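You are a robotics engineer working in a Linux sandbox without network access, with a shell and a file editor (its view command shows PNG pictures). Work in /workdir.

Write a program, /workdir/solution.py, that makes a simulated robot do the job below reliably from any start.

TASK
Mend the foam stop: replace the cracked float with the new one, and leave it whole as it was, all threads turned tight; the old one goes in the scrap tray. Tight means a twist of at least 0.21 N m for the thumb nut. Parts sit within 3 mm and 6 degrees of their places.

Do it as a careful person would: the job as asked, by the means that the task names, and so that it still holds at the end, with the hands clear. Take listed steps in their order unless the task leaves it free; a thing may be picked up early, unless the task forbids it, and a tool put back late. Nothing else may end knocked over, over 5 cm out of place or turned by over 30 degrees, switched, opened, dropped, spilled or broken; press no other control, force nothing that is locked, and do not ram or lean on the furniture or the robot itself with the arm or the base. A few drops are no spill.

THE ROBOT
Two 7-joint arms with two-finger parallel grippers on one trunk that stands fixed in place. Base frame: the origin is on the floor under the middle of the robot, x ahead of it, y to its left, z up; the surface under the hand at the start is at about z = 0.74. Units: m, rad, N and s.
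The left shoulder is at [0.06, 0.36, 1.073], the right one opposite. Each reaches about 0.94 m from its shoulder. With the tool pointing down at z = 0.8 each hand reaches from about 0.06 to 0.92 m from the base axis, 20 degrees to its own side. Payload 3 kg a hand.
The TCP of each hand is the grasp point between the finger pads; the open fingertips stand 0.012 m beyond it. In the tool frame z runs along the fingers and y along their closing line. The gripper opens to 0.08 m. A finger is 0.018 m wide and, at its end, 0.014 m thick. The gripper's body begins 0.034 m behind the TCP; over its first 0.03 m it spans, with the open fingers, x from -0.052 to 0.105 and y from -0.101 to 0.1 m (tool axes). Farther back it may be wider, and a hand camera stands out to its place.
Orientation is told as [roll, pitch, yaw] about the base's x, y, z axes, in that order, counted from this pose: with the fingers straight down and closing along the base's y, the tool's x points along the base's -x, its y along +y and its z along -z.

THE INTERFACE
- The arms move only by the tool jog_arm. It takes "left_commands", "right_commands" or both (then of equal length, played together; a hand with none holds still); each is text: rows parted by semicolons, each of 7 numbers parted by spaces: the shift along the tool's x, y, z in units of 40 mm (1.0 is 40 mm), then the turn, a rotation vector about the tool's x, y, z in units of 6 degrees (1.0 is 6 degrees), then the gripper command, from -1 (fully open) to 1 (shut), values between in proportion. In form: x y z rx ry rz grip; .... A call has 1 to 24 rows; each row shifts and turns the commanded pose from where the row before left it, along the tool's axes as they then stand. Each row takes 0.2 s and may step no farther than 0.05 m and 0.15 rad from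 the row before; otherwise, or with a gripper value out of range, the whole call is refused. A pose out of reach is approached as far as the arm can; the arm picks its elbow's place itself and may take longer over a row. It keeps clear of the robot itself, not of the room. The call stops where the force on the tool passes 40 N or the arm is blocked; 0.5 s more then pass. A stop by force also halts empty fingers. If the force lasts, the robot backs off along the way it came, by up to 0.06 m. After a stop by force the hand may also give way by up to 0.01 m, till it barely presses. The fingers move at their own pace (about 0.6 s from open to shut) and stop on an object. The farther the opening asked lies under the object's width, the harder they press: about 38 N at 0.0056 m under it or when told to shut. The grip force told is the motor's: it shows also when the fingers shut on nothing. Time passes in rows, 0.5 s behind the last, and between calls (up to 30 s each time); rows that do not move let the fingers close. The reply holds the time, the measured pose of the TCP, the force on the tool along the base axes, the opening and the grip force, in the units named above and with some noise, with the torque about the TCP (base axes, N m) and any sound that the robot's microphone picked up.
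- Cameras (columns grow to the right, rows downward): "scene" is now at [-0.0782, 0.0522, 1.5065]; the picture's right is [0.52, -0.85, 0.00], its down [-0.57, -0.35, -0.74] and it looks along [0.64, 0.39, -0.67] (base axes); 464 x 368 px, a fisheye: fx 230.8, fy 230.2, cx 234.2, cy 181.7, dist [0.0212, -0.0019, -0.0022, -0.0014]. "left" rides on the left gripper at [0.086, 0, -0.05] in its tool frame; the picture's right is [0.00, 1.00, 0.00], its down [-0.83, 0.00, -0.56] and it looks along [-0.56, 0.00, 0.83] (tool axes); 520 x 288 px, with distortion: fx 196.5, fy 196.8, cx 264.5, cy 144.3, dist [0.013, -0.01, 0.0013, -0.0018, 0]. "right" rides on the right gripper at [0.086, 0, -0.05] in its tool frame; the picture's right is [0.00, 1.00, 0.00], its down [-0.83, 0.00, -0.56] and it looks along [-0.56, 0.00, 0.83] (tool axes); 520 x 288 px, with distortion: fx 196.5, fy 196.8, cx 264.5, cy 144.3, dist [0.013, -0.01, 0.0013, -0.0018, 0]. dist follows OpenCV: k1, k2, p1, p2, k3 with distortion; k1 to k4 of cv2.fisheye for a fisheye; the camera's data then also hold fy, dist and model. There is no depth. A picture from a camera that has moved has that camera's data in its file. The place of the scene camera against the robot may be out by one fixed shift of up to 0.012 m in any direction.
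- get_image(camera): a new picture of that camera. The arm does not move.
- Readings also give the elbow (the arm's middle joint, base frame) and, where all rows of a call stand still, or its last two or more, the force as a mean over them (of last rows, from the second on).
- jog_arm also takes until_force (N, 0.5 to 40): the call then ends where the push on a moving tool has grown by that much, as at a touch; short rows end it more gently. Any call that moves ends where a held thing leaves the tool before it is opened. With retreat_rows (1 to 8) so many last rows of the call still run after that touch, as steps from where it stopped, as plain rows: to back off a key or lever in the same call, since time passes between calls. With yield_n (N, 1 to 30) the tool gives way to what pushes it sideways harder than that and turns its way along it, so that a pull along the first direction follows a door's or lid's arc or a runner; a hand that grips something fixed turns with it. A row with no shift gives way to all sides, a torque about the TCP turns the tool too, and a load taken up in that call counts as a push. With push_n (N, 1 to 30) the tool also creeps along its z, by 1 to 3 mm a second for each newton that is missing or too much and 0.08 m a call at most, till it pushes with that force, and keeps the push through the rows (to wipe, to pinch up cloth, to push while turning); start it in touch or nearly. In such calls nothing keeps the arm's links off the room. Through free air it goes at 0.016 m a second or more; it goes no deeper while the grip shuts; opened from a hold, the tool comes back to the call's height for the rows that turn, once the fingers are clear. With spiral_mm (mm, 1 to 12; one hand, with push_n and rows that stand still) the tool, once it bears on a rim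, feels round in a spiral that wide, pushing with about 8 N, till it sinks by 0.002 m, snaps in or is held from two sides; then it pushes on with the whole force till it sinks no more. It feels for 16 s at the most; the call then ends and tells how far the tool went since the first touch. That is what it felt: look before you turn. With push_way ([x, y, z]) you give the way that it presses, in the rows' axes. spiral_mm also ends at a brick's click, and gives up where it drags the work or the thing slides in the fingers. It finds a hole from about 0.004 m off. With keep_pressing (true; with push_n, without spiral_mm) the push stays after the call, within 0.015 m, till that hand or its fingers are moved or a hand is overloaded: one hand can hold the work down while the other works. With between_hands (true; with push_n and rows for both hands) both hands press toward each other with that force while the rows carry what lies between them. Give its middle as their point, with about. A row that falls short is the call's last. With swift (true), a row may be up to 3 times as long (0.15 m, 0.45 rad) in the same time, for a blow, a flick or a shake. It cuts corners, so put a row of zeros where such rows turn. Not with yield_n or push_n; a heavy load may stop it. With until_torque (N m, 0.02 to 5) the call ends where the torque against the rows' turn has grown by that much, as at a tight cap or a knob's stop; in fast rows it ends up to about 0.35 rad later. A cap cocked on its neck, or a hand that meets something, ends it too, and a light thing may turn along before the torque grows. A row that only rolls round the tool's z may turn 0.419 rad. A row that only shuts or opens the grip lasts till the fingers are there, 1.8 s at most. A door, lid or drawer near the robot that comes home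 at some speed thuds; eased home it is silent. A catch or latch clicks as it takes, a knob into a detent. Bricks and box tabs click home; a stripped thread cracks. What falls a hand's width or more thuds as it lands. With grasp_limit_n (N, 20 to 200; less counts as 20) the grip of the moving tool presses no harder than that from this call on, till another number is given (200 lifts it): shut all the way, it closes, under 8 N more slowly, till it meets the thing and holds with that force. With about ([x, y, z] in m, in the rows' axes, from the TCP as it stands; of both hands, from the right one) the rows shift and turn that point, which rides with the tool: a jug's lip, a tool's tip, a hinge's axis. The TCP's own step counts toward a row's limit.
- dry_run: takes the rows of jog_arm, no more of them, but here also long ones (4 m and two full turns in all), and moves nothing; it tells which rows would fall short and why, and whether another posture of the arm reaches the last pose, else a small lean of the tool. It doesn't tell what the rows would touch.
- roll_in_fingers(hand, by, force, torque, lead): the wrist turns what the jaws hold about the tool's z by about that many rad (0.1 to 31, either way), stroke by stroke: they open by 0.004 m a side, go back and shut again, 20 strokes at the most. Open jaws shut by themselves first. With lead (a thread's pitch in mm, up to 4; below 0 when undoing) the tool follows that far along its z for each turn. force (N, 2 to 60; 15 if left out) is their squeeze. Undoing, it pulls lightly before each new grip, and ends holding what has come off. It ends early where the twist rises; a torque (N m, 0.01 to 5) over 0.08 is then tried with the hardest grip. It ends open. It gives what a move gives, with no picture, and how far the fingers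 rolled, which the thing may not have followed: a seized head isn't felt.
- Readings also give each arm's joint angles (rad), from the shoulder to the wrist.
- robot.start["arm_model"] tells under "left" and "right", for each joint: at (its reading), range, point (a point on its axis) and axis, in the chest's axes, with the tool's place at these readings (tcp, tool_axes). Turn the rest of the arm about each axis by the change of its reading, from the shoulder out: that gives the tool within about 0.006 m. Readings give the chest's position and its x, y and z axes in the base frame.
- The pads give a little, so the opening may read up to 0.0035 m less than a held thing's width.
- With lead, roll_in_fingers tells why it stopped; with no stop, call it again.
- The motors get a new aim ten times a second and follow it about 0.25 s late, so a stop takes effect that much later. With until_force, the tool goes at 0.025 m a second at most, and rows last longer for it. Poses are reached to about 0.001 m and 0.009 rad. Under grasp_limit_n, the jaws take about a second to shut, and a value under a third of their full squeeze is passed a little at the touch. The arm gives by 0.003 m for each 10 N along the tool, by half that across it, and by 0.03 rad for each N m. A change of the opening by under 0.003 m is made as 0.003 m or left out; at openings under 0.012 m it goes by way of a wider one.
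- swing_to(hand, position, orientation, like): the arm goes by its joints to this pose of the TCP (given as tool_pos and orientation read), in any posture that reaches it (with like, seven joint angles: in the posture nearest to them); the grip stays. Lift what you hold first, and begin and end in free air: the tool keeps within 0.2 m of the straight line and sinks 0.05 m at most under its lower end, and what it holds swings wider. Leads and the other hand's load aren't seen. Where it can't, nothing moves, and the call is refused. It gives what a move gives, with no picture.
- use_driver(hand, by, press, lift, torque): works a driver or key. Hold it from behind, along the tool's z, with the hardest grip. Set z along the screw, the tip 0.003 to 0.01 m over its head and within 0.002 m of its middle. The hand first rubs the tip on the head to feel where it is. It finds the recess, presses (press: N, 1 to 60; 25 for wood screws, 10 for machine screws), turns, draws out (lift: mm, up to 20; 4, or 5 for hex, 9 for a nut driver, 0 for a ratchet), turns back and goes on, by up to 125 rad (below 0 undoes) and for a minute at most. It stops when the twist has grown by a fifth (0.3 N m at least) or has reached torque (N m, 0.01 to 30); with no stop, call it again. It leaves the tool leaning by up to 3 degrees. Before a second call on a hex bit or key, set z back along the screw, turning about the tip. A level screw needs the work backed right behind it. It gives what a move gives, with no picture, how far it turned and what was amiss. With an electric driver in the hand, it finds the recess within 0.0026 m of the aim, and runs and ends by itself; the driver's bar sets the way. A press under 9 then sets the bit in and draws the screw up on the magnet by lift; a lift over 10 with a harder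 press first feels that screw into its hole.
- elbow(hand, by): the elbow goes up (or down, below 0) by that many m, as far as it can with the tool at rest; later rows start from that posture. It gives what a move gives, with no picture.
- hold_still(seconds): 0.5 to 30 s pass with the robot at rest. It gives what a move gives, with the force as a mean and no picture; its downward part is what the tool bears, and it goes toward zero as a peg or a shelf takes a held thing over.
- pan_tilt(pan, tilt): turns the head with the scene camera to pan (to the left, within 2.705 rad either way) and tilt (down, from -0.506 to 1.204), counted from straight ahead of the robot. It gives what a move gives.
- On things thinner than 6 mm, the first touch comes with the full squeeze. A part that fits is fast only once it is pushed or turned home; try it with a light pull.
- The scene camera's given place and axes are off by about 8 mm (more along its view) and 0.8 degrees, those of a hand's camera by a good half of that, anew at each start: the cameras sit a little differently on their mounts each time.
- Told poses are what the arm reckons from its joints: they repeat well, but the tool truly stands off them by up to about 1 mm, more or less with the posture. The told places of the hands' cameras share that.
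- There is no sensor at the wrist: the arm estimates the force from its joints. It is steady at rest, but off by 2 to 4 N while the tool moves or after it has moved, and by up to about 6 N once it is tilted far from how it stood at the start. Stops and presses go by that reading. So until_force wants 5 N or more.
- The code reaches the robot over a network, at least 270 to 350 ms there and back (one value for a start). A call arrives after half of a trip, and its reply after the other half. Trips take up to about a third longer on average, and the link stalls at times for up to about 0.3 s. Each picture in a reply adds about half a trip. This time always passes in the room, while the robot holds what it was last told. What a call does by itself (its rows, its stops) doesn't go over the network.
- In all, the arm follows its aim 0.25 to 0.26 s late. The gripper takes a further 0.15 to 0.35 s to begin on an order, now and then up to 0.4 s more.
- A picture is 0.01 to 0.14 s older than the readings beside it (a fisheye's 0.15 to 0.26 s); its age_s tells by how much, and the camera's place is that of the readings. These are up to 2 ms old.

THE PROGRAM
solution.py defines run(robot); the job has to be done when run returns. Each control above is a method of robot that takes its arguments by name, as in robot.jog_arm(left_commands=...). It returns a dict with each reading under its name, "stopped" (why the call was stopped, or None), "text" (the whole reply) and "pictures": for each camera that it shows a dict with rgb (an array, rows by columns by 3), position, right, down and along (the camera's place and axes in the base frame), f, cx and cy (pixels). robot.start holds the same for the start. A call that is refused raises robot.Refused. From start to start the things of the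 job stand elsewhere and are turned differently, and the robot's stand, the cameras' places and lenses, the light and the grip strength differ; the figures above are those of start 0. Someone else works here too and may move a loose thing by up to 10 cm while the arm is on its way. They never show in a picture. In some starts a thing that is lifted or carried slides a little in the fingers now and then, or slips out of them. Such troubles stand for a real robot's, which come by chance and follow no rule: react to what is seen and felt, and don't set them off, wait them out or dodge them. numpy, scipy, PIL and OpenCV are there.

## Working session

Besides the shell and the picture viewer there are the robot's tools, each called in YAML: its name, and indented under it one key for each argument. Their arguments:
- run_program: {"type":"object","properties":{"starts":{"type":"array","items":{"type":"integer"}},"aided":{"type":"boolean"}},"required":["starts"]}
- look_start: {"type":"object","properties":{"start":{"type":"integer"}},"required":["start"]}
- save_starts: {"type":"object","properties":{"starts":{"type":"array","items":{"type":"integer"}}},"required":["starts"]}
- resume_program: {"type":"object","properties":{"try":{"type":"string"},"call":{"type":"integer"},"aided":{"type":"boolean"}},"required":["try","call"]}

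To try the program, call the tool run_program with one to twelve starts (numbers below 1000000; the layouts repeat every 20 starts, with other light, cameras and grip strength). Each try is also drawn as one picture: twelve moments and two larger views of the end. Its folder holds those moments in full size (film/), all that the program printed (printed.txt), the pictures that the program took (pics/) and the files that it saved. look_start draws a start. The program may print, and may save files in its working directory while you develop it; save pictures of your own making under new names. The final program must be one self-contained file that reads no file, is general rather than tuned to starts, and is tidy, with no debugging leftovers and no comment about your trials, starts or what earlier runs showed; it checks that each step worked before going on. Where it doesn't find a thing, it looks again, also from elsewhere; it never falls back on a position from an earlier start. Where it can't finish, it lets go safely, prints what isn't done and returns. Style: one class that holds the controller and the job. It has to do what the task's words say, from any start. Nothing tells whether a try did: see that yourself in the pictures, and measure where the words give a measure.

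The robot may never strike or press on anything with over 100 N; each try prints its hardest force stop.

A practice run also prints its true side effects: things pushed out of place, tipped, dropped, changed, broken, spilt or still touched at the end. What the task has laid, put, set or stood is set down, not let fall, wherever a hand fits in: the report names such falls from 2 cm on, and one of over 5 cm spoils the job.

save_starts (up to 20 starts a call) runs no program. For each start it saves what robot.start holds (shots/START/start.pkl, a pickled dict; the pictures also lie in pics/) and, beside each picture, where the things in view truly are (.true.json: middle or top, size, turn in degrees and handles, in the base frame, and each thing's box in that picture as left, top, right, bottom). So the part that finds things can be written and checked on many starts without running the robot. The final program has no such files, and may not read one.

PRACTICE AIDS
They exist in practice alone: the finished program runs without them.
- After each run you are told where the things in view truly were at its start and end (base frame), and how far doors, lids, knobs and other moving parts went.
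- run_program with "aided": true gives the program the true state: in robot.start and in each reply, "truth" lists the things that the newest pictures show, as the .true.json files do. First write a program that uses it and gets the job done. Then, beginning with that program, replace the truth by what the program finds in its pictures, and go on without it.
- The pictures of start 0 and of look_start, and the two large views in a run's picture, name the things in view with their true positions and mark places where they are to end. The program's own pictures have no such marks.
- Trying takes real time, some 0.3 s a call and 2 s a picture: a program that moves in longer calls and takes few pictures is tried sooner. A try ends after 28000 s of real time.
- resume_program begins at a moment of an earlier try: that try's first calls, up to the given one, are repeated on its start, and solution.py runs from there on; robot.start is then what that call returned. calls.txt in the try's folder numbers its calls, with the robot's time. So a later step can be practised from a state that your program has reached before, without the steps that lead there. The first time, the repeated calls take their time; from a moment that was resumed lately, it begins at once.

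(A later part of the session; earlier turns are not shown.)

View /workdir/pics/m_scene.png

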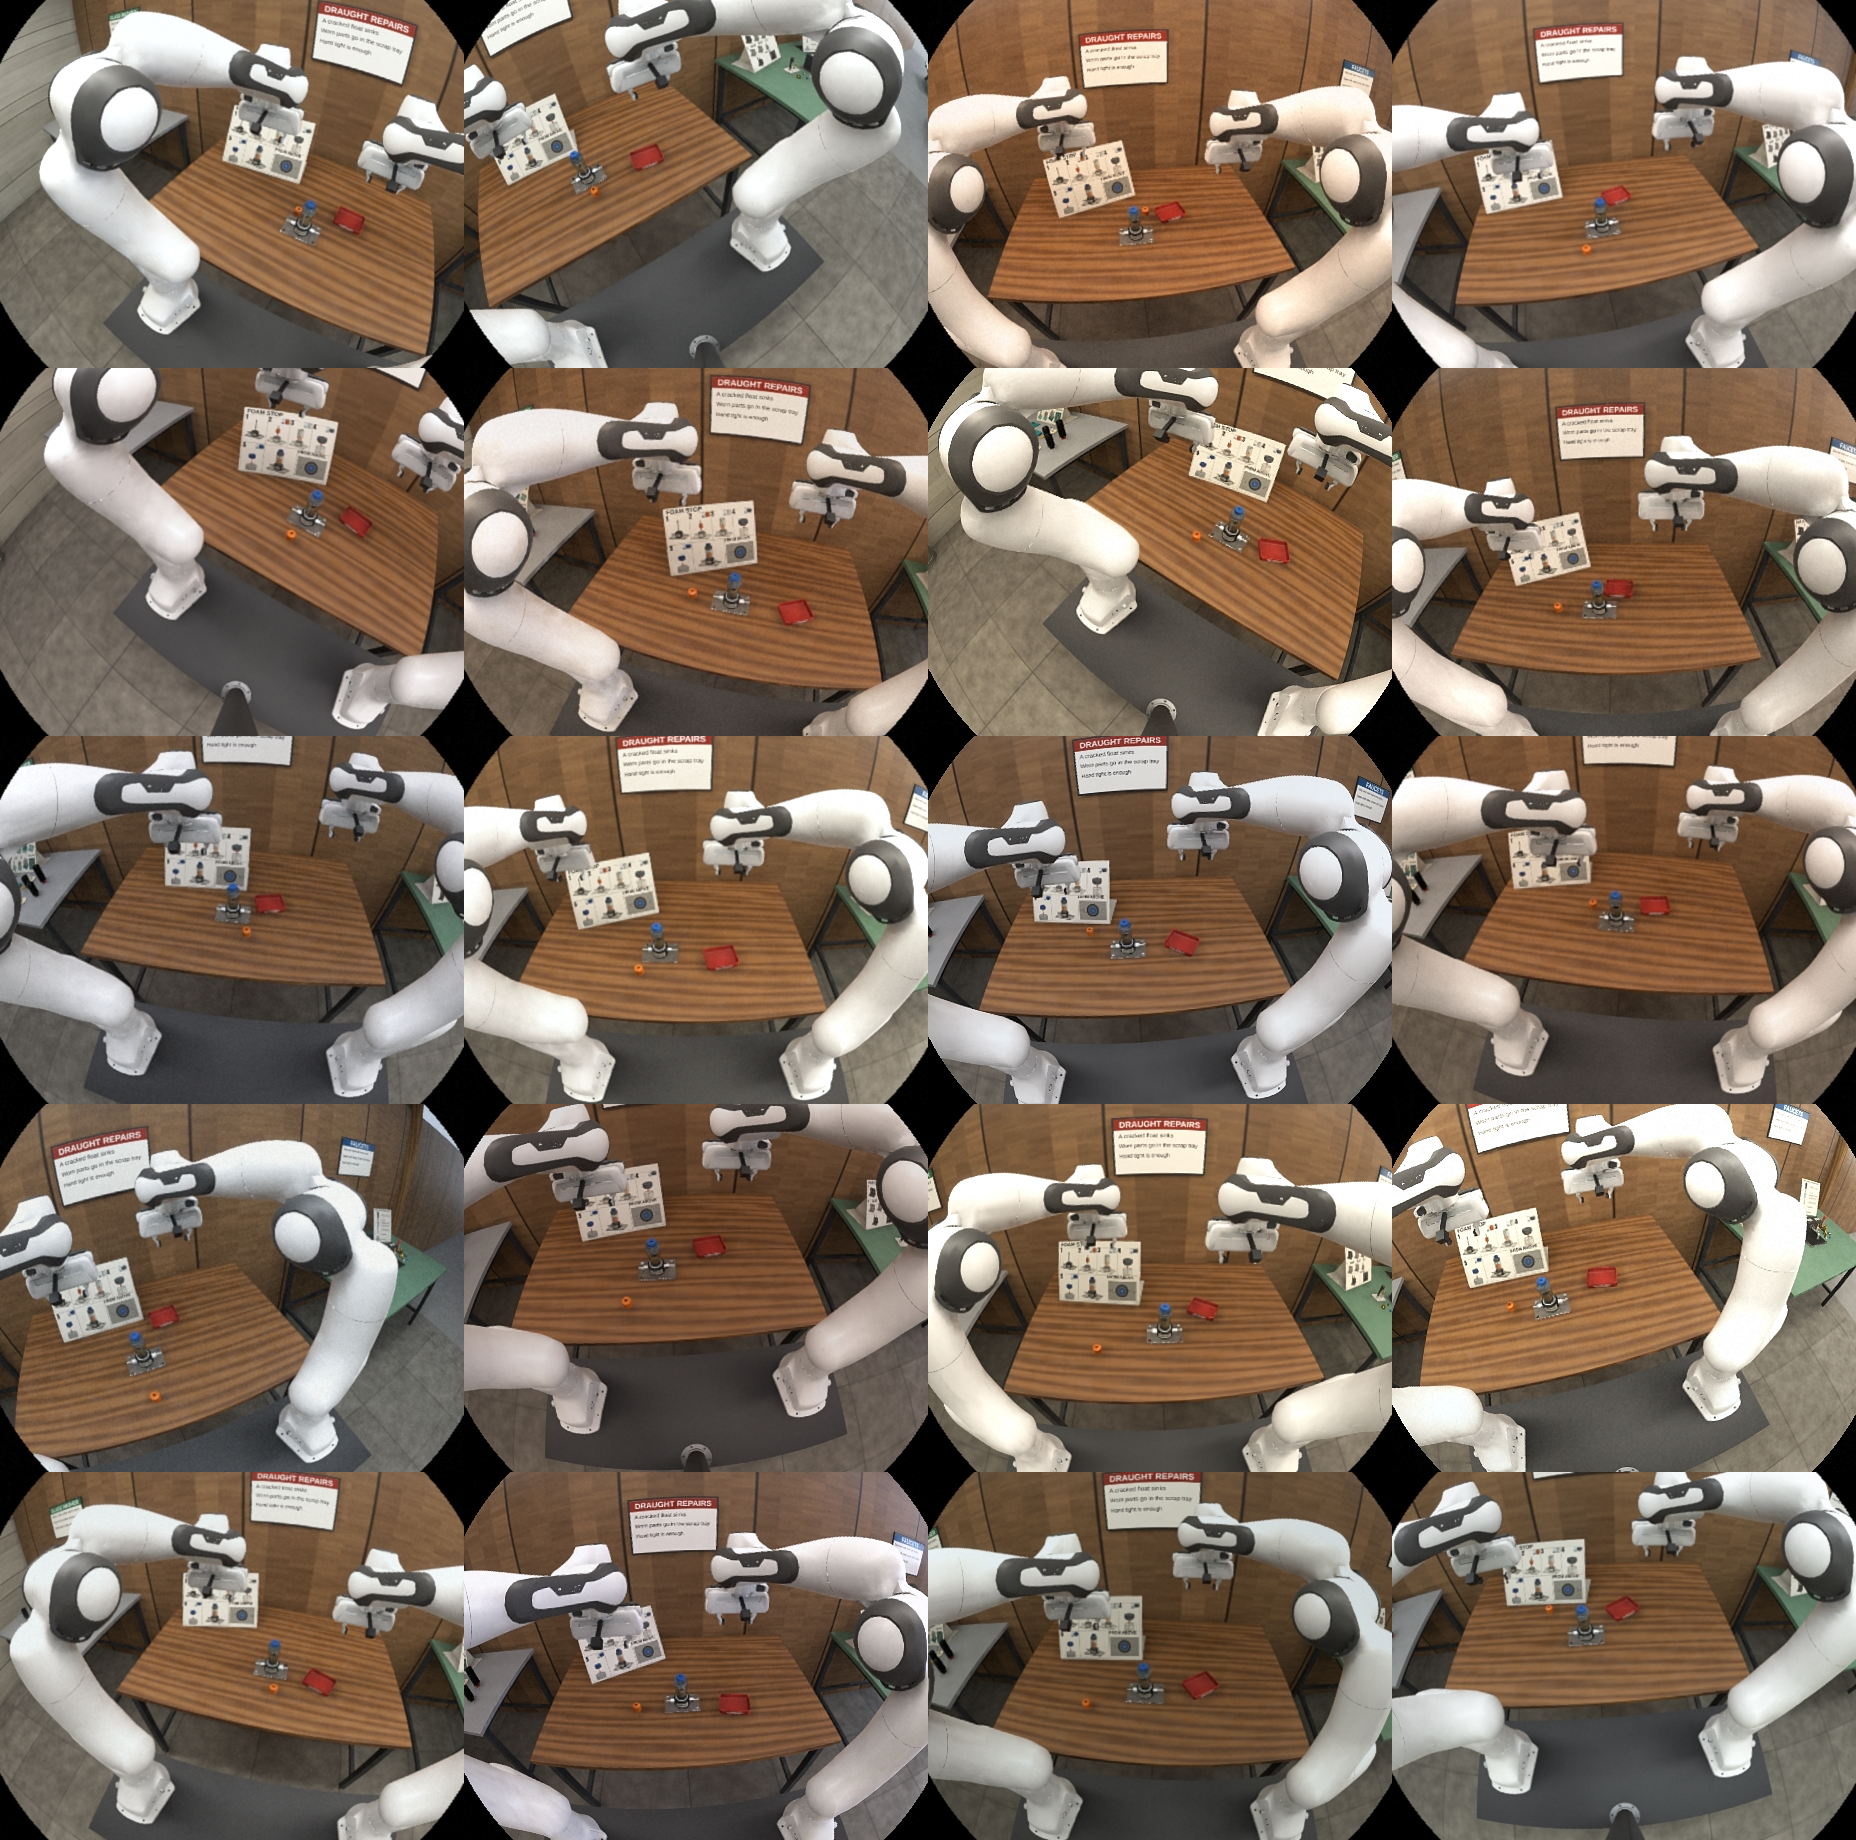

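View /workdir/pics/m_left.png

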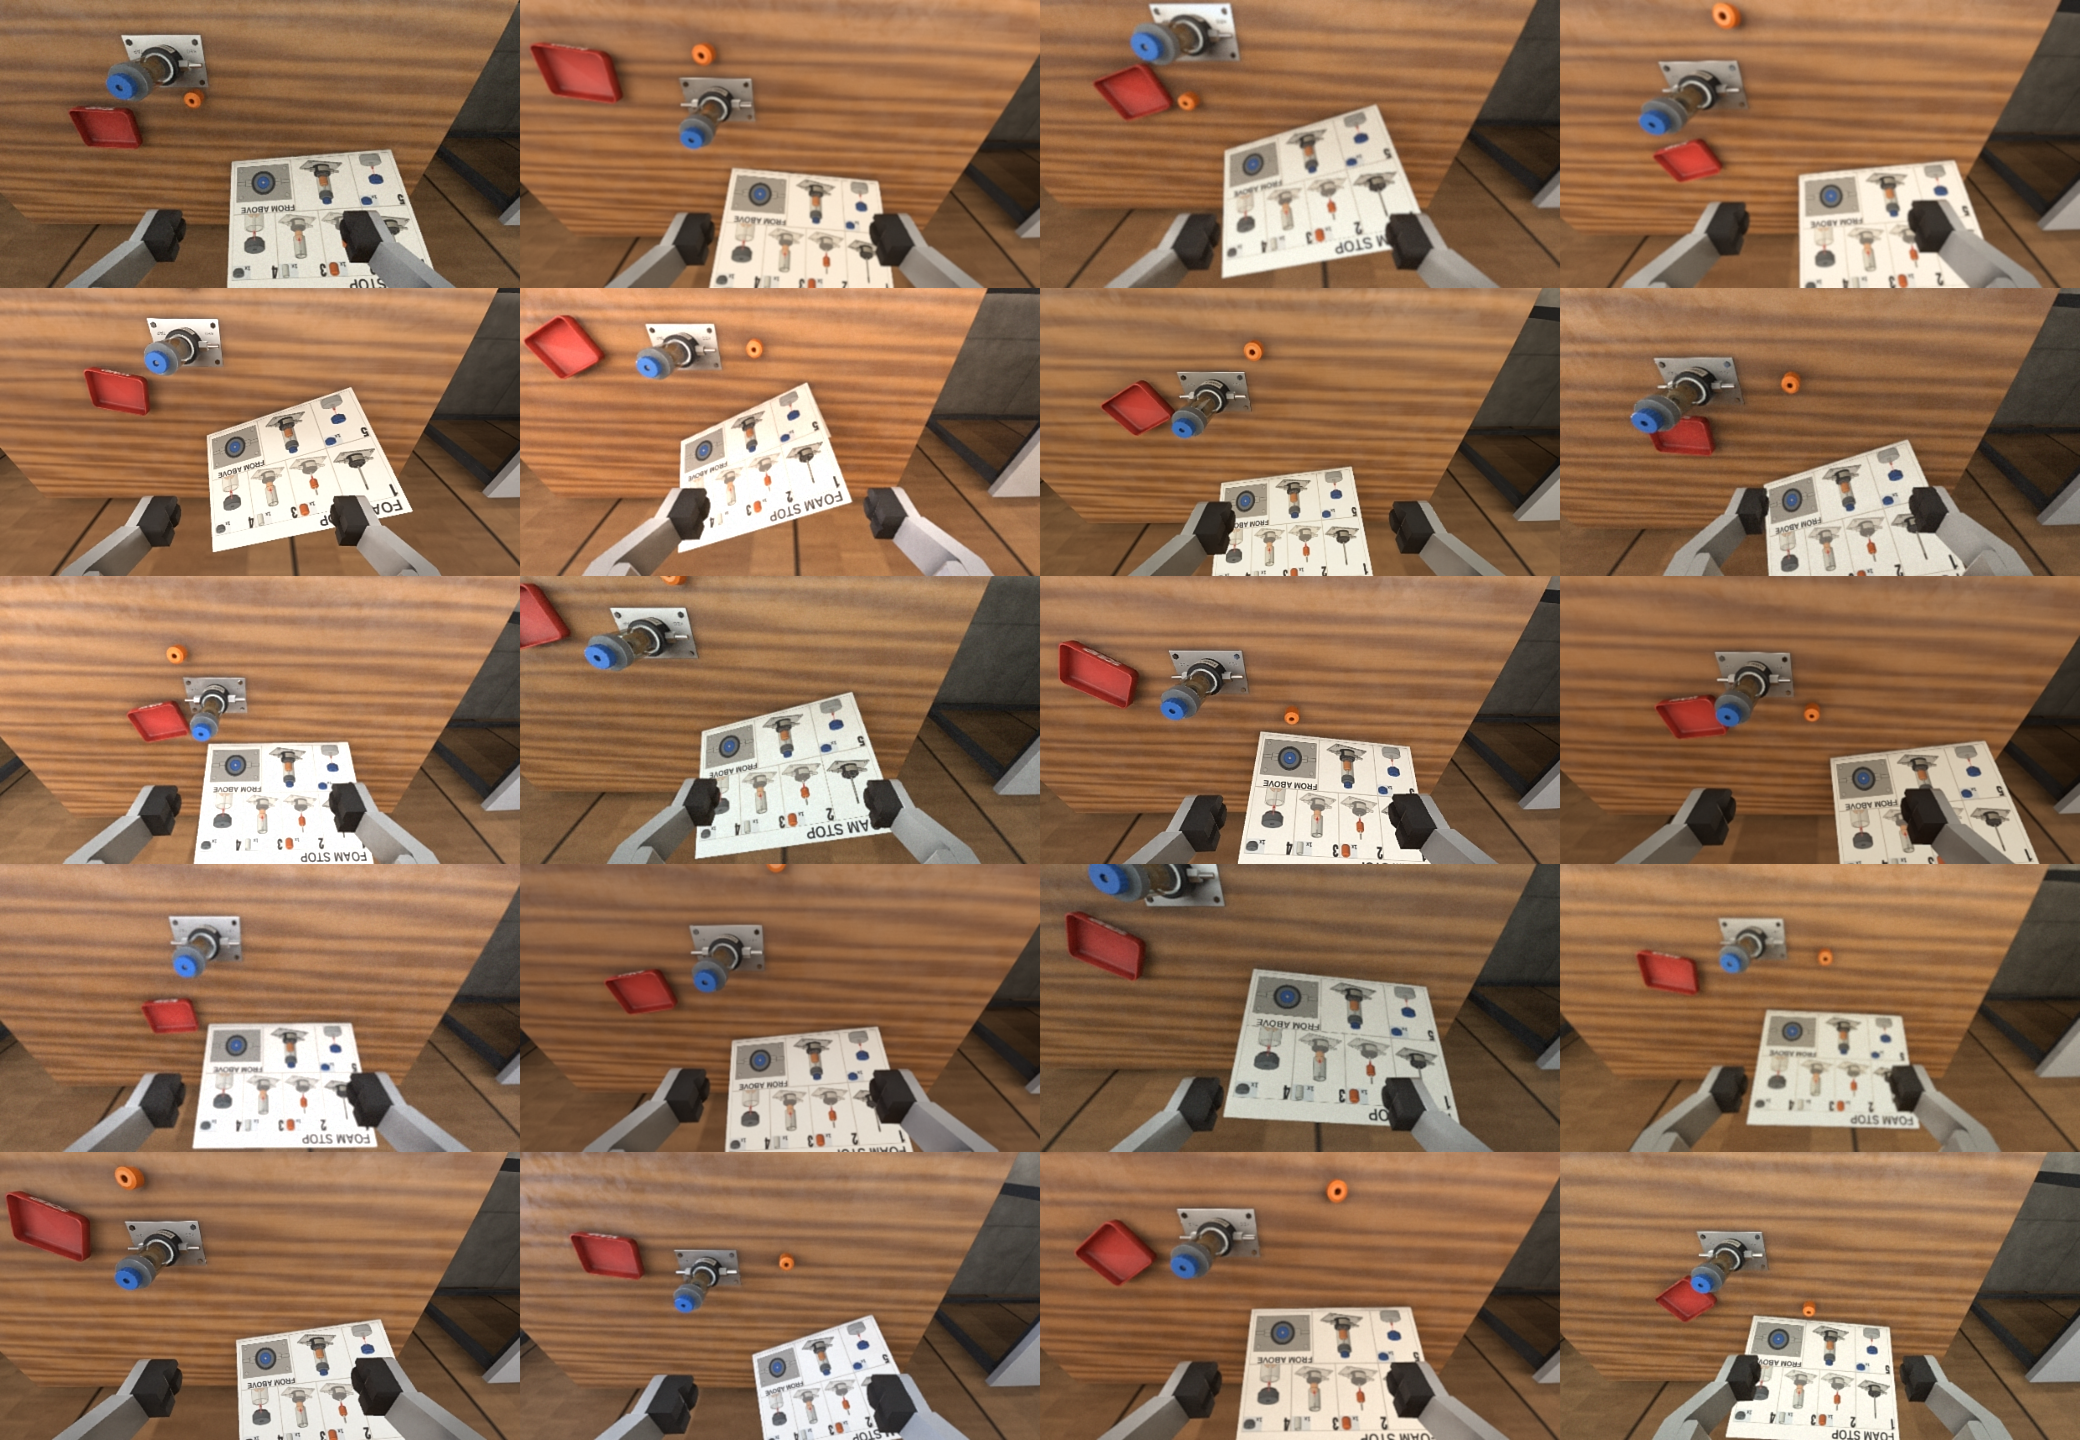

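View /workdir/pics/m_right.png

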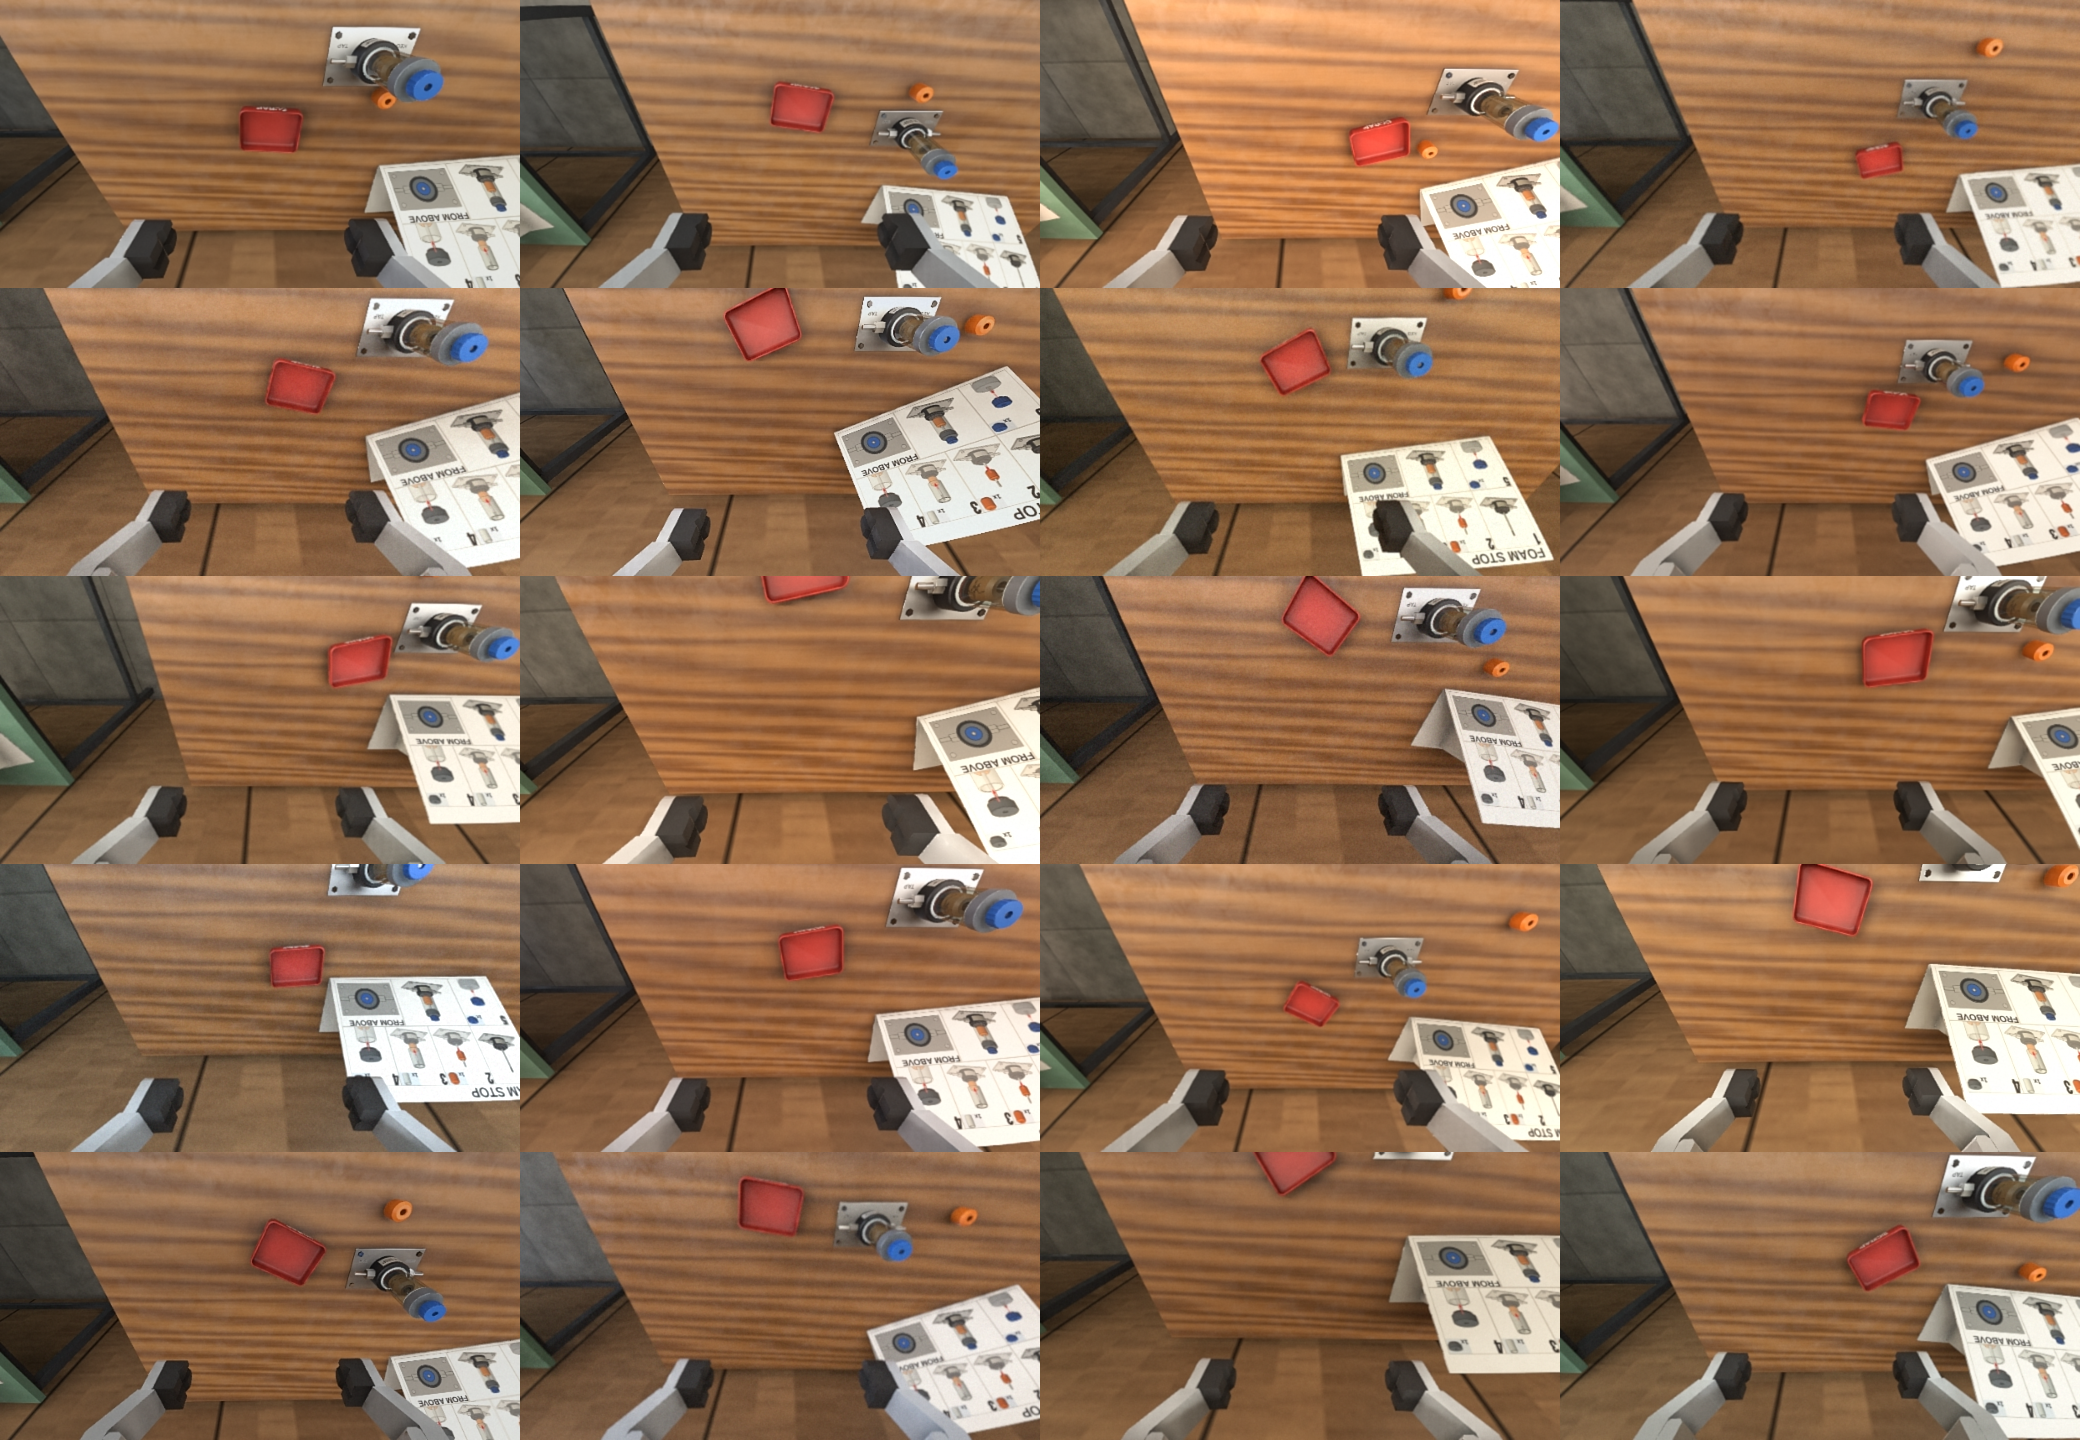

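look_start:
  start: 4

```text
time_s: 0.0
left_tool_pos: [0.5264, 0.2668, 1.1718]
left_orientation: [0.0, 0.0, 0.002]
left_ft_force: [0.0, 0.0, 0.0]
left_ft_torque: [0.0, 0.0, 0.0]
left_opening: 0.0799
left_grasp_force: 0.0
left_joint angles: [0.108, -0.269, 0.08, 2.103, 0.023, 1.307, 0.18]
left_elbow: [0.054, 0.354, 1.3992]
right_tool_pos: [0.5548, -0.1597, 1.1125]
right_orientation: [0.0, 0.002, 0.0]
right_ft_force: [0.0, 0.0, 0.0]
right_ft_torque: [0.0, 0.0, 0.0]
right_opening: 0.0799
right_grasp_force: 0.1
right_joint angles: [0.297, -0.07, 0.086, 2.042, 0.005, 1.169, 0.38]
right_elbow: [0.1149, -0.3359, 1.3941]
chest position: [0.0, -0.0001, 1.073]
chest axes: [[1.0, 0.0004, 0.0], [-0.0004, 1.0, 0.0], [0.0, 0.0, 1.0]]
head pan, tilt: [0.578, 1.049]
pictures: runs/002_start4/pics/000_scene.png, runs/002_start4/pics/000_right.png, runs/002_start4/pics/000_left.png
```

```bash
mkdir -p /workdir/dev; cd /workdir; cat > dev/lib0.py <<'EOF'
import numpy as np, cv2, time
from scipy.spatial.transform import Rotation as Rot
R0=np.diag([-1.,1.,-1.])
def rot(rpy): return Rot.from_euler('xyz',rpy).as_matrix()@R0
def rpy_of(R): return Rot.from_matrix(R@R0.T).as_euler('xyz')
class Ctl:
    def __init__(s,robot):
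        s.r=robot; s.last=robot.start; s.grip={'left':-1.,'right':-1.}
    def pose(s,h): return np.array(s.last[h+'_tool_pos']),rot(s.last[h+'_orientation'])
    def call(s,name,**kw):
        r=getattr(s.r,name)(**kw)
        if 'left_tool_pos' in r: s.last=r
        return r
    def rows(s,h,p1,R1=None,step=0.04,astep=0.13,grip=None,start=None):
        p0,Ra=s.pose(h) if start is None else start
        if R1 is None: R1=Ra
        rv=Rot.from_matrix(Ra.T@R1).as_rotvec()
        n=int(max(1,np.ceil(np.linalg.norm(p1-p0)/step),np.ceil(np.linalg.norm(rv)/astep)))
        g=s.grip[h] if grip is None else grip
        out=[];R=Ra
        for i in range(n):
            d=R.T@((p1-p0)/n)
            out.append(list(d/0.04)+list(rv/n/np.radians(6))+[g])
            R=R@Rot.from_rotvec(rv/n).as_matrix()
        return out
    def jog(s,h,rows,**kw):
        for i in range(0,len(rows),24):
            txt='; '.join(' '.join('%.5f'%v for v in r) for r in rows[i:i+24])
            r=s.call('jog_arm',**{h+'_commands':txt},**kw)
            s.grip[h]=rows[i:i+24][-1][6]
            if r['stopped']: break
        return r
    def move(s,h,p,R=None,step=0.04,astep=0.13,grip=None,**kw):
        p=np.array(p,float)
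        r=s.jog(h,s.rows(h,p,R,step,astep,grip),**kw)
        s.show(h,'move %s'%np.round(p,4))
        return r
    def show(s,h,tag=''):
        r=s.last
        print('%6.1f'%r['time_s'],h,tag,'->',r[h+'_tool_pos'],r[h+'_orientation'],'F',r[h+'_ft_force'],'T',r[h+'_ft_torque'],'op',r[h+'_opening'],r[h+'_grasp_force'],r['stopped'])
    def setgrip(s,h,opening,n=1,**kw):
        g=1-2*opening/0.08
        r=s.jog(h,[[0,0,0,0,0,0,g]]*n,**kw); s.show(h,'grip %.4f'%opening); return r
    def pic(s,c):
        return s.r.get_image(camera=c)['pictures'][c]
def look_pose(target,dist,az,el):
    # camera looks at target from azimuth az (direction of view), elevation el (down angle)
    along=np.array([np.cos(az)*np.cos(el),np.sin(az)*np.cos(el),-np.sin(el)])
    pitch=el-np.arctan2(0.828,0.561)
    R=Rot.from_euler('z',az).as_matrix()@Rot.from_euler('y',pitch).as_matrix()@R0
    cam=np.array(target)-dist*along
    return cam-R@np.array([0.086,0,-0.05]),R
EOF
cat > dev/e1.py <<'EOF'
def run(robot):
    c=Ctl(robot)
    A=np.array([0.525,0.1,0.83])
    L=np.array([0.789,0.335,0.873]); az=np.radians(21)
    n=np.array([np.cos(az),np.sin(az),0]); t=np.array([-np.sin(az),np.cos(az),0])
    for off in [0.0,0.11,-0.11]:
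        p,R=look_pose(L+t*off-n*0.03,0.27 if off==0 else 0.21,az,np.radians(25))
        r=c.move('left',p,R); 
        if off==0: print(r['text'], list(r.keys()), list(r['pictures'].keys()))
        c.pic('left')
    c.move('left',[0.45,0.35,1.1],R0)
    for az,el,d in [(0.3,45,0.22),(0.3,20,0.2),(1.3,20,0.2)]:
        p,R=look_pose(A,d,az,np.radians(el))
        c.move('right',p+[0,0,0.12],R)
        c.move('right',p,R); c.pic('right')
        c.move('right',p+[0,0,0.12],R)
EOF
cat dev/lib0.py dev/e1.py > solution.py
```

```text
(no output)
```

run_program:
  starts: [4]

```text
start 4: the program ran to its end; ended at 28 s after 19 calls; force stops 0; side effects: none; picture: runs/003_start4/film.png
truly, at the start (base frame, m): new float middle [0.406, 0.124, 0.759], turned 107.0 degrees; sight tube middle [0.525, 0.1, 0.825], turned -90.0 degrees; chamber head middle [0.525, 0.1, 0.87], turned -90.0 degrees; thumb nut middle [0.525, 0.1, 0.893], turned -90.0 degrees; cracked float middle [0.525, 0.1, 0.812], turned -90.0 degrees; fob scrap top [0.636, -0.088, 0.744], turned -102.0 degrees; scrap tray middle [0.636, -0.088, 0.754], turned -102.0 degrees; leaflet middle [0.789, 0.335, 0.873], turned -69.0 degrees
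truly, at the end (base frame, m): new float middle [0.406, 0.124, 0.759], turned 107.0 degrees; sight tube middle [0.525, 0.1, 0.825], turned -90.0 degrees; chamber head middle [0.525, 0.1, 0.87], turned -90.0 degrees; thumb nut middle [0.525, 0.1, 0.893], turned -90.0 degrees; cracked float middle [0.525, 0.1, 0.812], turned -90.0 degrees; fob scrap top [0.636, -0.088, 0.744], turned -102.0 degrees; scrap tray middle [0.636, -0.088, 0.754], turned -102.0 degrees; leaflet middle [0.789, 0.335, 0.873], turned -69.0 degrees
3359, 1.3941]
left joints allow a turn about the tool's z of: [4.887, -0.698]
chest position: [0.0001, -0.0001, 1.073]
chest axes: [[1.0, -0.0001, -0.0001], [0.0001, 1.0, 0.0], [0.0001, 0.0, 1.0]]
head pan, tilt: [0.578, 1.049] ['stopped', 'text', 'time_s', 'left_tool_pos', 'left_orientation', 'left_ft_force', 'left_ft_torque', 'left_opening', 'left_grasp_force', 'left_joint angles', 'left_elbow', 'right_tool_pos', 'right_orientation', 'right_ft_force', 'right_ft_torque', 'right_opening', 'right_grasp_force', 'right_joint angles', 'right_elbow', "left joints allow a turn about the tool's z of", 'chest position', 'chest axes', 'head pan, tilt', 'pictures'] []
   4.2 left move [0.6368 0.3944 0.963 ] -> [0.6378, 0.394, 0.9624] [0.0, -0.538, 0.363] F [-1.2, -2.8, 1.3] T [0.37, 0.03, -0.02] op 0.0799 0.0 None
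   6.7 left move [0.7156 0.189  0.963 ] -> [0.7157, 0.1898, 0.9635] [0.004, -0.538, 0.365] F [-3.0, -1.4, 0.2] T [0.4, -0.11, -0.26] op 0.0799 0.0 None
  10.0 left move [0.45 0.35 1.1 ] -> [0.4489, 0.3496, 1.0983] [-0.002, -0.009, 0.004] F [-0.6, -2.2, -0.3] T [0.47, 0.1, -0.32] op 0.0799 0.1 None
  12.3 right move [0.4661 0.0818 1.0727] -> [0.4659, 0.0824, 1.0729] [-0.004, -0.194, 0.302] F [-1.6, -1.4, -1.5] T [0.13, -0.23, 0.05] op 0.0799 0.0 None
  14.0 right move [0.4661 0.0818 0.9527] -> [0.4659, 0.0815, 0.9533] [0.007, -0.19, 0.3] F [-0.7, -1.2, -0.5] T [0.12, -0.02, -0.14] op 0.0799 0.0 None
  16.0 right move [0.4661 0.0818 1.0727] -> [0.4672, 0.0823, 1.0721] [-0.002, -0.187, 0.302] F [0.4, -2.5, -2.2] T [0.26, -0.01, 0.01] op 0.0799 0.0 None
  17.6 right move [0.44   0.0737 1.0283] -> [0.4393, 0.0732, 1.0284] [0.005, -0.624, 0.292] F [0.0, -0.3, -1.7] T [0.07, -0.14, 0.05] op 0.0799 0.1 None
  19.3 right move [0.44   0.0737 0.9083] -> [0.4407, 0.0742, 0.9083] [-0.007, -0.627, 0.306] F [-1.3, -1.9, -1.5] T [0.1, -0.21, 0.08] op 0.0799 0.1 None
  21.3 right move [0.44   0.0737 1.0283] -> [0.4401, 0.0732, 1.0281] [0.005, -0.625, 0.298] F [0.1, -1.8, -3.1] T [0.07, -0.21, -0.08] op 0.0799 0.1 None
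  24.0 right move [0.5012 0.0143 1.0283] -> [0.5006, 0.0149, 1.0289] [-0.005, -0.623, 1.306] F [-1.3, 0.1, -0.4] T [-0.14, -0.06, -0.18] op 0.0799 0.1 None
  25.8 right move [0.5012 0.0143 0.9083] -> [0.5014, 0.0141, 0.9086] [0.002, -0.632, 1.293] F [-1.2, -0.2, -1.1] T [-0.01, -0.3, -0.2] op 0.0799 0.1 None
  27.8 right move [0.5012 0.0143 1.0283] -> [0.5014, 0.014, 1.0273] [-0.004, -0.623, 1.302] F [0.0, -1.2, -1.8] T [0.04, -0.16, -0.1] op 0.0799 0.1 None
```

```bash
cd /workdir; ls runs/003_start4 runs/003_start4/pics; head -c 2500 runs/003_start4/printed.txt; cat > dev/mont.py <<'EOF'
import sys
from PIL import Image
# usage: mont.py out cols scale rot files...
out,cols,scale,rot=sys.argv[1],int(sys.argv[2]),float(sys.argv[3]),int(sys.argv[4])
ims=[Image.open(f).convert('RGB') for f in sys.argv[5:]]
ims=[im.rotate(rot,expand=True).resize((int(im.size[0]*scale),int(im.size[1]*scale)),Image.LANCZOS) for im in ims]
w=max(i.size[0] for i in ims);h=max(i.size[1] for i in ims)
M=Image.new('RGB',(w*cols,h*((len(ims)+cols-1)//cols)))
for i,im in enumerate(ims): M.paste(im,((i%cols)*w,(i//cols)*h))
M.save(out)
EOF
python3 dev/mont.py pics/a.png 2 1.8 180 runs/003_start4/pics/*[1-9]*.png
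```

```text
runs/003_start4:
calls.txt
film
film.png
pics
printed.txt
solution.py

runs/003_start4/pics:
000_left.json
000_left.png
000_right.json
000_right.png
000_scene.json
000_scene.png
002_left.json
002_left.png
004_left.json
004_left.png
007_left.json
007_left.png
012_right.json
012_right.png
017_right.json
017_right.png
022_right.json
022_right.png
   2.0 left move [0.6254 0.2722 0.9883] -> [0.6249, 0.2718, 0.9881] [0.002, -0.539, 0.365] F [-2.3, -1.6, -1.0] T [0.3, -0.21, -0.16] op 0.0799 0.1 None
time_s: 2.0
left_tool_pos: [0.6249, 0.2718, 0.9881]
left_orientation: [0.002, -0.539, 0.365]
left_ft_force: [-2.3, -1.6, -1.0]
left_ft_torque: [0.3, -0.21, -0.16]
left_opening: 0.0799
left_grasp_force: 0.1
left_joint angles: [-0.038, 0.059, 0.18, 2.358, -0.84, 0.356, 1.246]
left_elbow: [0.1598, 0.349, 1.384]
right_tool_pos: [0.5549, -0.16, 1.1125]
right_orientation: [0.0, 0.0, 0.0]
right_ft_force: [-0.4, 0.0, -0.4]
right_ft_torque: [-0.08, -0.07, -0.03]
right_opening: 0.0799
right_grasp_force: 0.0
right_joint angles: [0.297, -0.07, 0.086, 2.044, 0.005, 1.169, 0.379]
right_elbow: [0.1149, -0.3359, 1.3941]
left joints allow a turn about the tool's z of: [4.887, -0.698]
chest position: [0.0001, -0.0001, 1.073]
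chest axes: [[1.0, -0.0001, -0.0001], [0.0001, 1.0, 0.0], [0.0001, 0.0, 1.0]]
head pan, tilt: [0.578, 1.049] ['stopped', 'text', 'time_s', 'left_tool_pos', 'left_orientation', 'left_ft_force', 'left_ft_torque', 'left_opening', 'left_grasp_force', 'left_joint angles', 'left_elbow', 'right_tool_pos', 'right_orientation', 'right_ft_force', 'right_ft_torque', 'right_opening', 'right_grasp_force', 'right_joint angles', 'right_elbow', "left joints allow a turn about the tool's z of", 'chest position', 'chest axes', 'head pan, tilt', 'pictures'] []
   4.2 left move [0.6368 0.3944 0.963 ] -> [0.6378, 0.394, 0.9624] [0.0, -0.538, 0.363] F [-1.2, -2.8, 1.3] T [0.37, 0.03, -0.02] op 0.0799 0.0 None
   6.7 left move [0.7156 0.189  0.963 ] -> [0.7157, 0.1898, 0.9635] [0.004, -0.538, 0.365] F [-3.0, -1.4, 0.2] T [0.4, -0.11, -0.26] op 0.0799 0.0 None
  10.0 left move [0.45 0.35 1.1 ] -> [0.4489, 0.3496, 1.0983] [-0.002, -0.009, 0.004] F [-0.6, -2.2, -0.3] T [0.47, 0.1, -0.32] op 0.0799 0.1 None
  12.3 right move [0.4661 0.0818 1.0727] -> [0.4659, 0.0824, 1.0729] [-0.004, -0.194, 0.302] F [-1.6, -1.4, -1.5] T [0.13, -0.23, 0.05] op 0.0799 0.0 None
  14.0 right move [0.4661 0.0818 0.9527] -> [0.4659, 0.0815, 0.9533] [0.007, -0.19, 0.3] F [-0.7, -1.2, -0.5] T [0.12, -0.02, -0.14] op 0.0799 0.0 None
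  16.0 right move [0.4661 0.0818 1.0727] -> [0.4672, 0.0823, 1.0721] [-0.002, -0.187, 0.302] F [0.4, -2.5, -2.2] T [0.26, -0.01, 0.01] op 0.0799 0.0 None
  17.6 right move [0.44   0.0737 1.0283] -> [0.4393, 0.0732, 1.0284] [0.005, -0.624, 0.292] F [0.0, -0.3, -1.7] T [0.07, -0.14, 0.05] op 0.0799 0.1 None
  19.3 right move [0
```

View /workdir/pics/a.png

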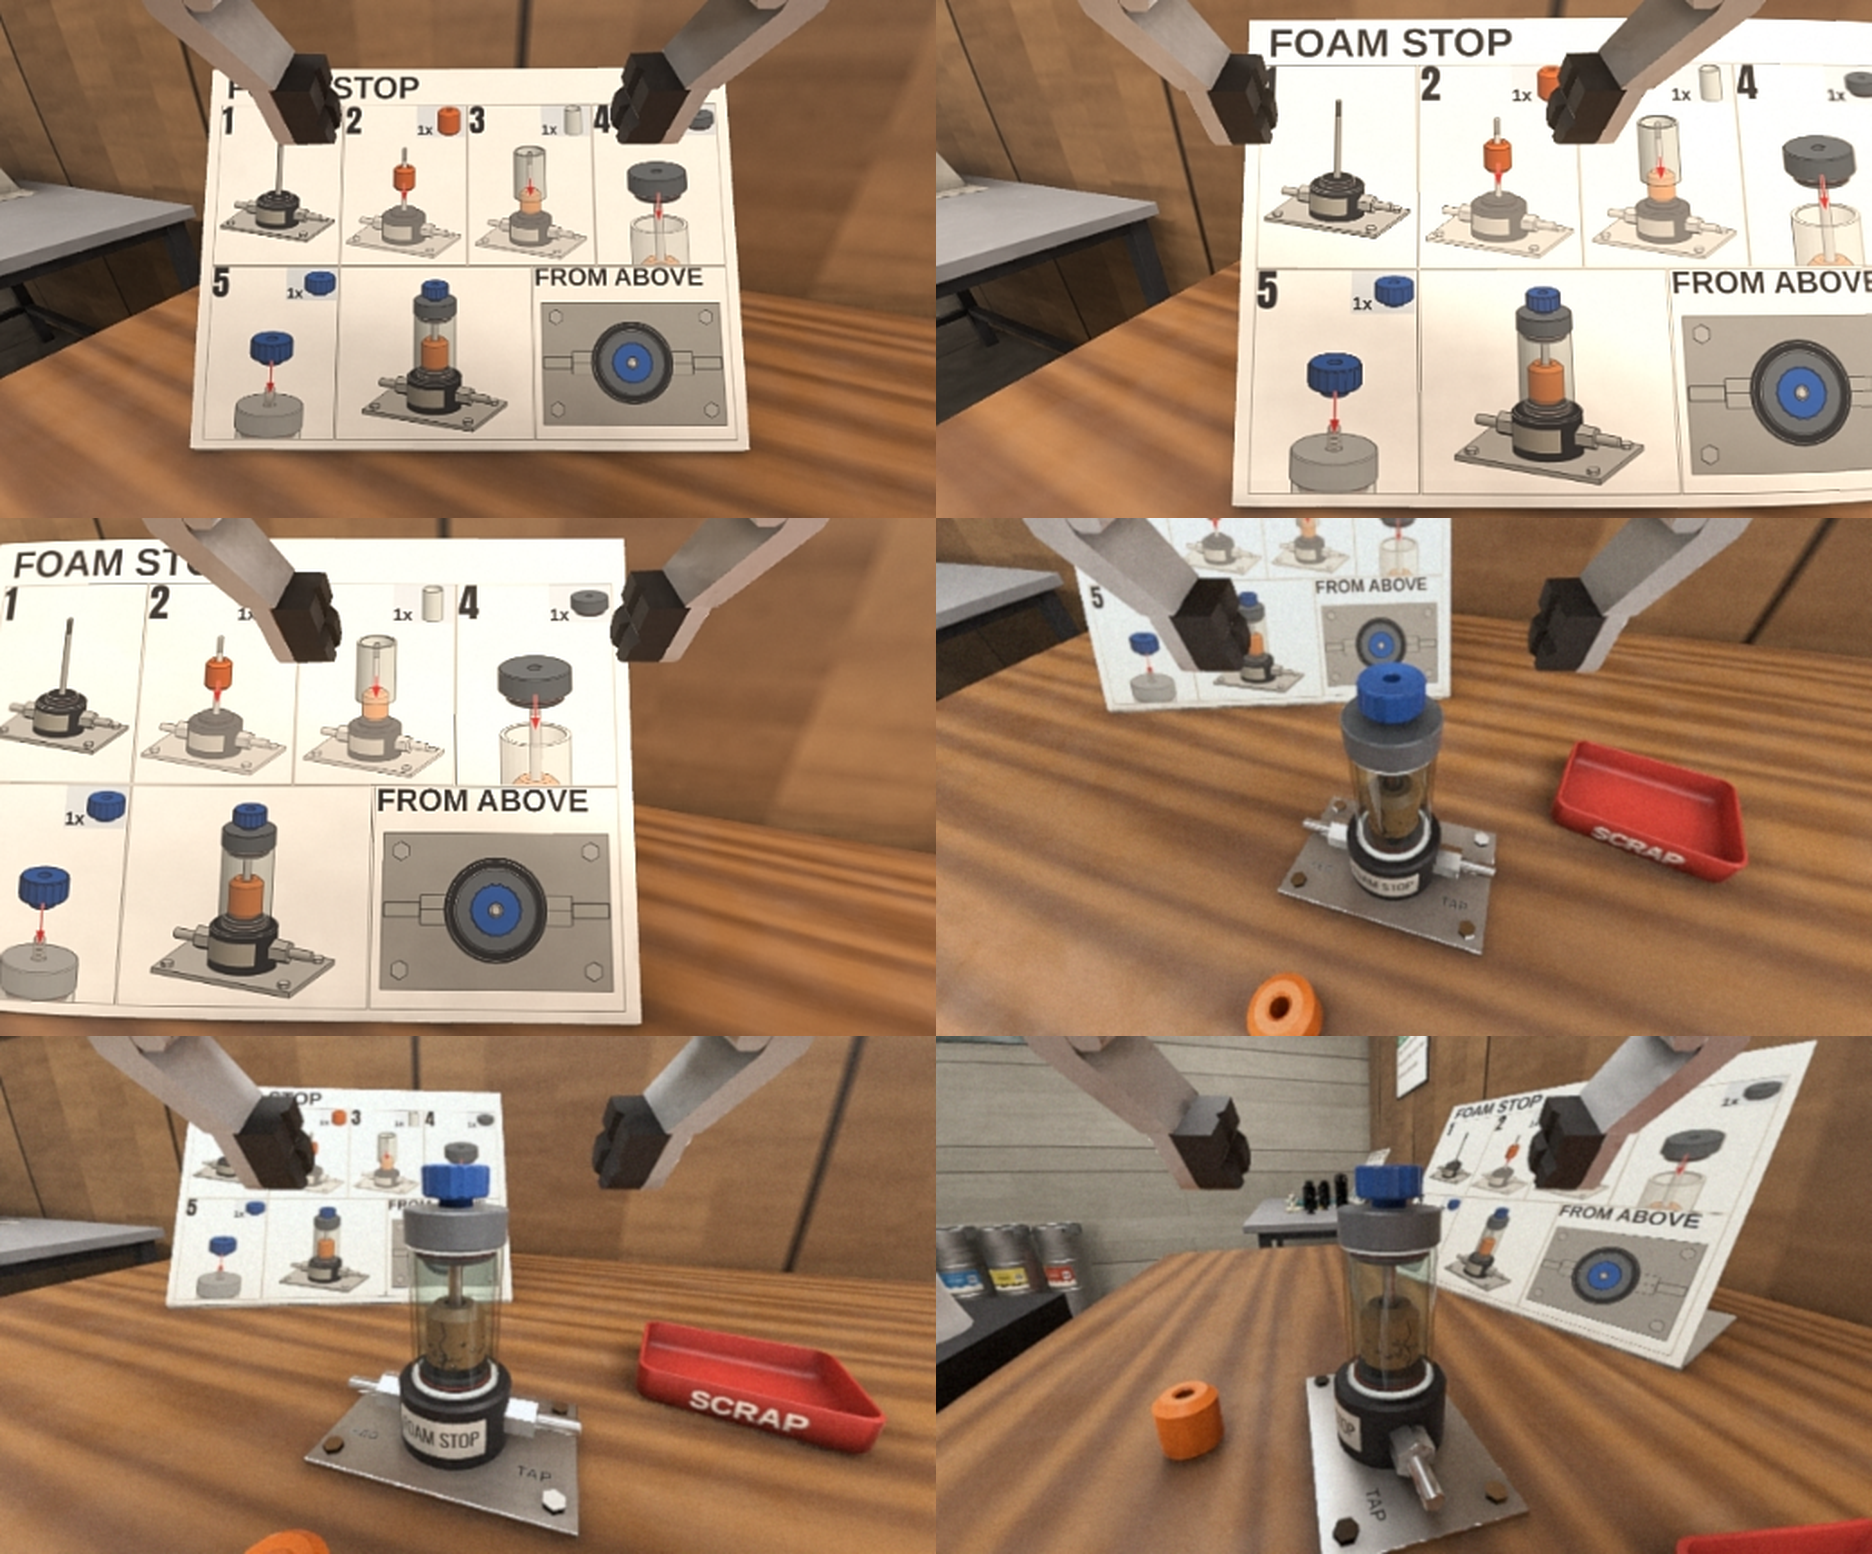

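```bash
cd /workdir; cat > dev/e2.py <<'EOF'
def tr(r,names=None):
    for t in r.get('truth',[]) if isinstance(r.get('truth'),list) else r.get('truth',{}).get('things',[]):
        if names is None or t['name'] in names: print('    ',t['name'],t.get('centre'),t.get('yaw'),t.get('tilt'),t.get('foot_top_z'))
def run(robot):
    c=Ctl(robot)
    print(robot.start.get('truth'))
    A=np.array([0.525,0.1,0.0])
    c.move('right',[0.5,-0.1,1.0],R0)
    p,R=look_pose([0.48,-0.1,1.04],0.33,-np.pi/2,np.radians(5))
    c.move('left',p,R); c.pic('left')
    c.move('right',[0.5,-0.1,1.0],rot([0,0,np.pi/2])); c.pic('left')
    c.move('right',[0.5,-0.1,1.0],R0)
    p,R=look_pose([0.525,0.1,0.88],0.26,-np.pi/2-0.0,np.radians(15))
    c.move('left',p+[0,0.05,0.1],R)
    c.move('left',p,R); c.pic('left')
    c.move('right',A+[0,0,0.96],R0)
    c.pic('right')
    c.move('right',A+[0,0,0.93],R0,grip=-0.3)
    c.move('right',A+[0,0,0.897],R0,step=0.01)
    c.pic('right'); c.pic('left')
    r=c.setgrip('right',0.0,grasp_limit_n=30)
    print(r['text'])
    r=c.call('roll_in_fingers',hand='right',by=-6.28,force=25,lead=-2.0)
    print(r['text'])
    r=robot.get_image(camera='left'); tr(r)
    r=c.call('roll_in_fingers',hand='right',by=-25,force=25,lead=-2.0)
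    print(r['text'])
    r=robot.get_image(camera='left'); tr(r)
    c.pic('right')
EOF
cat dev/lib0.py dev/e2.py > solution.py
```

```text
(no output)
```

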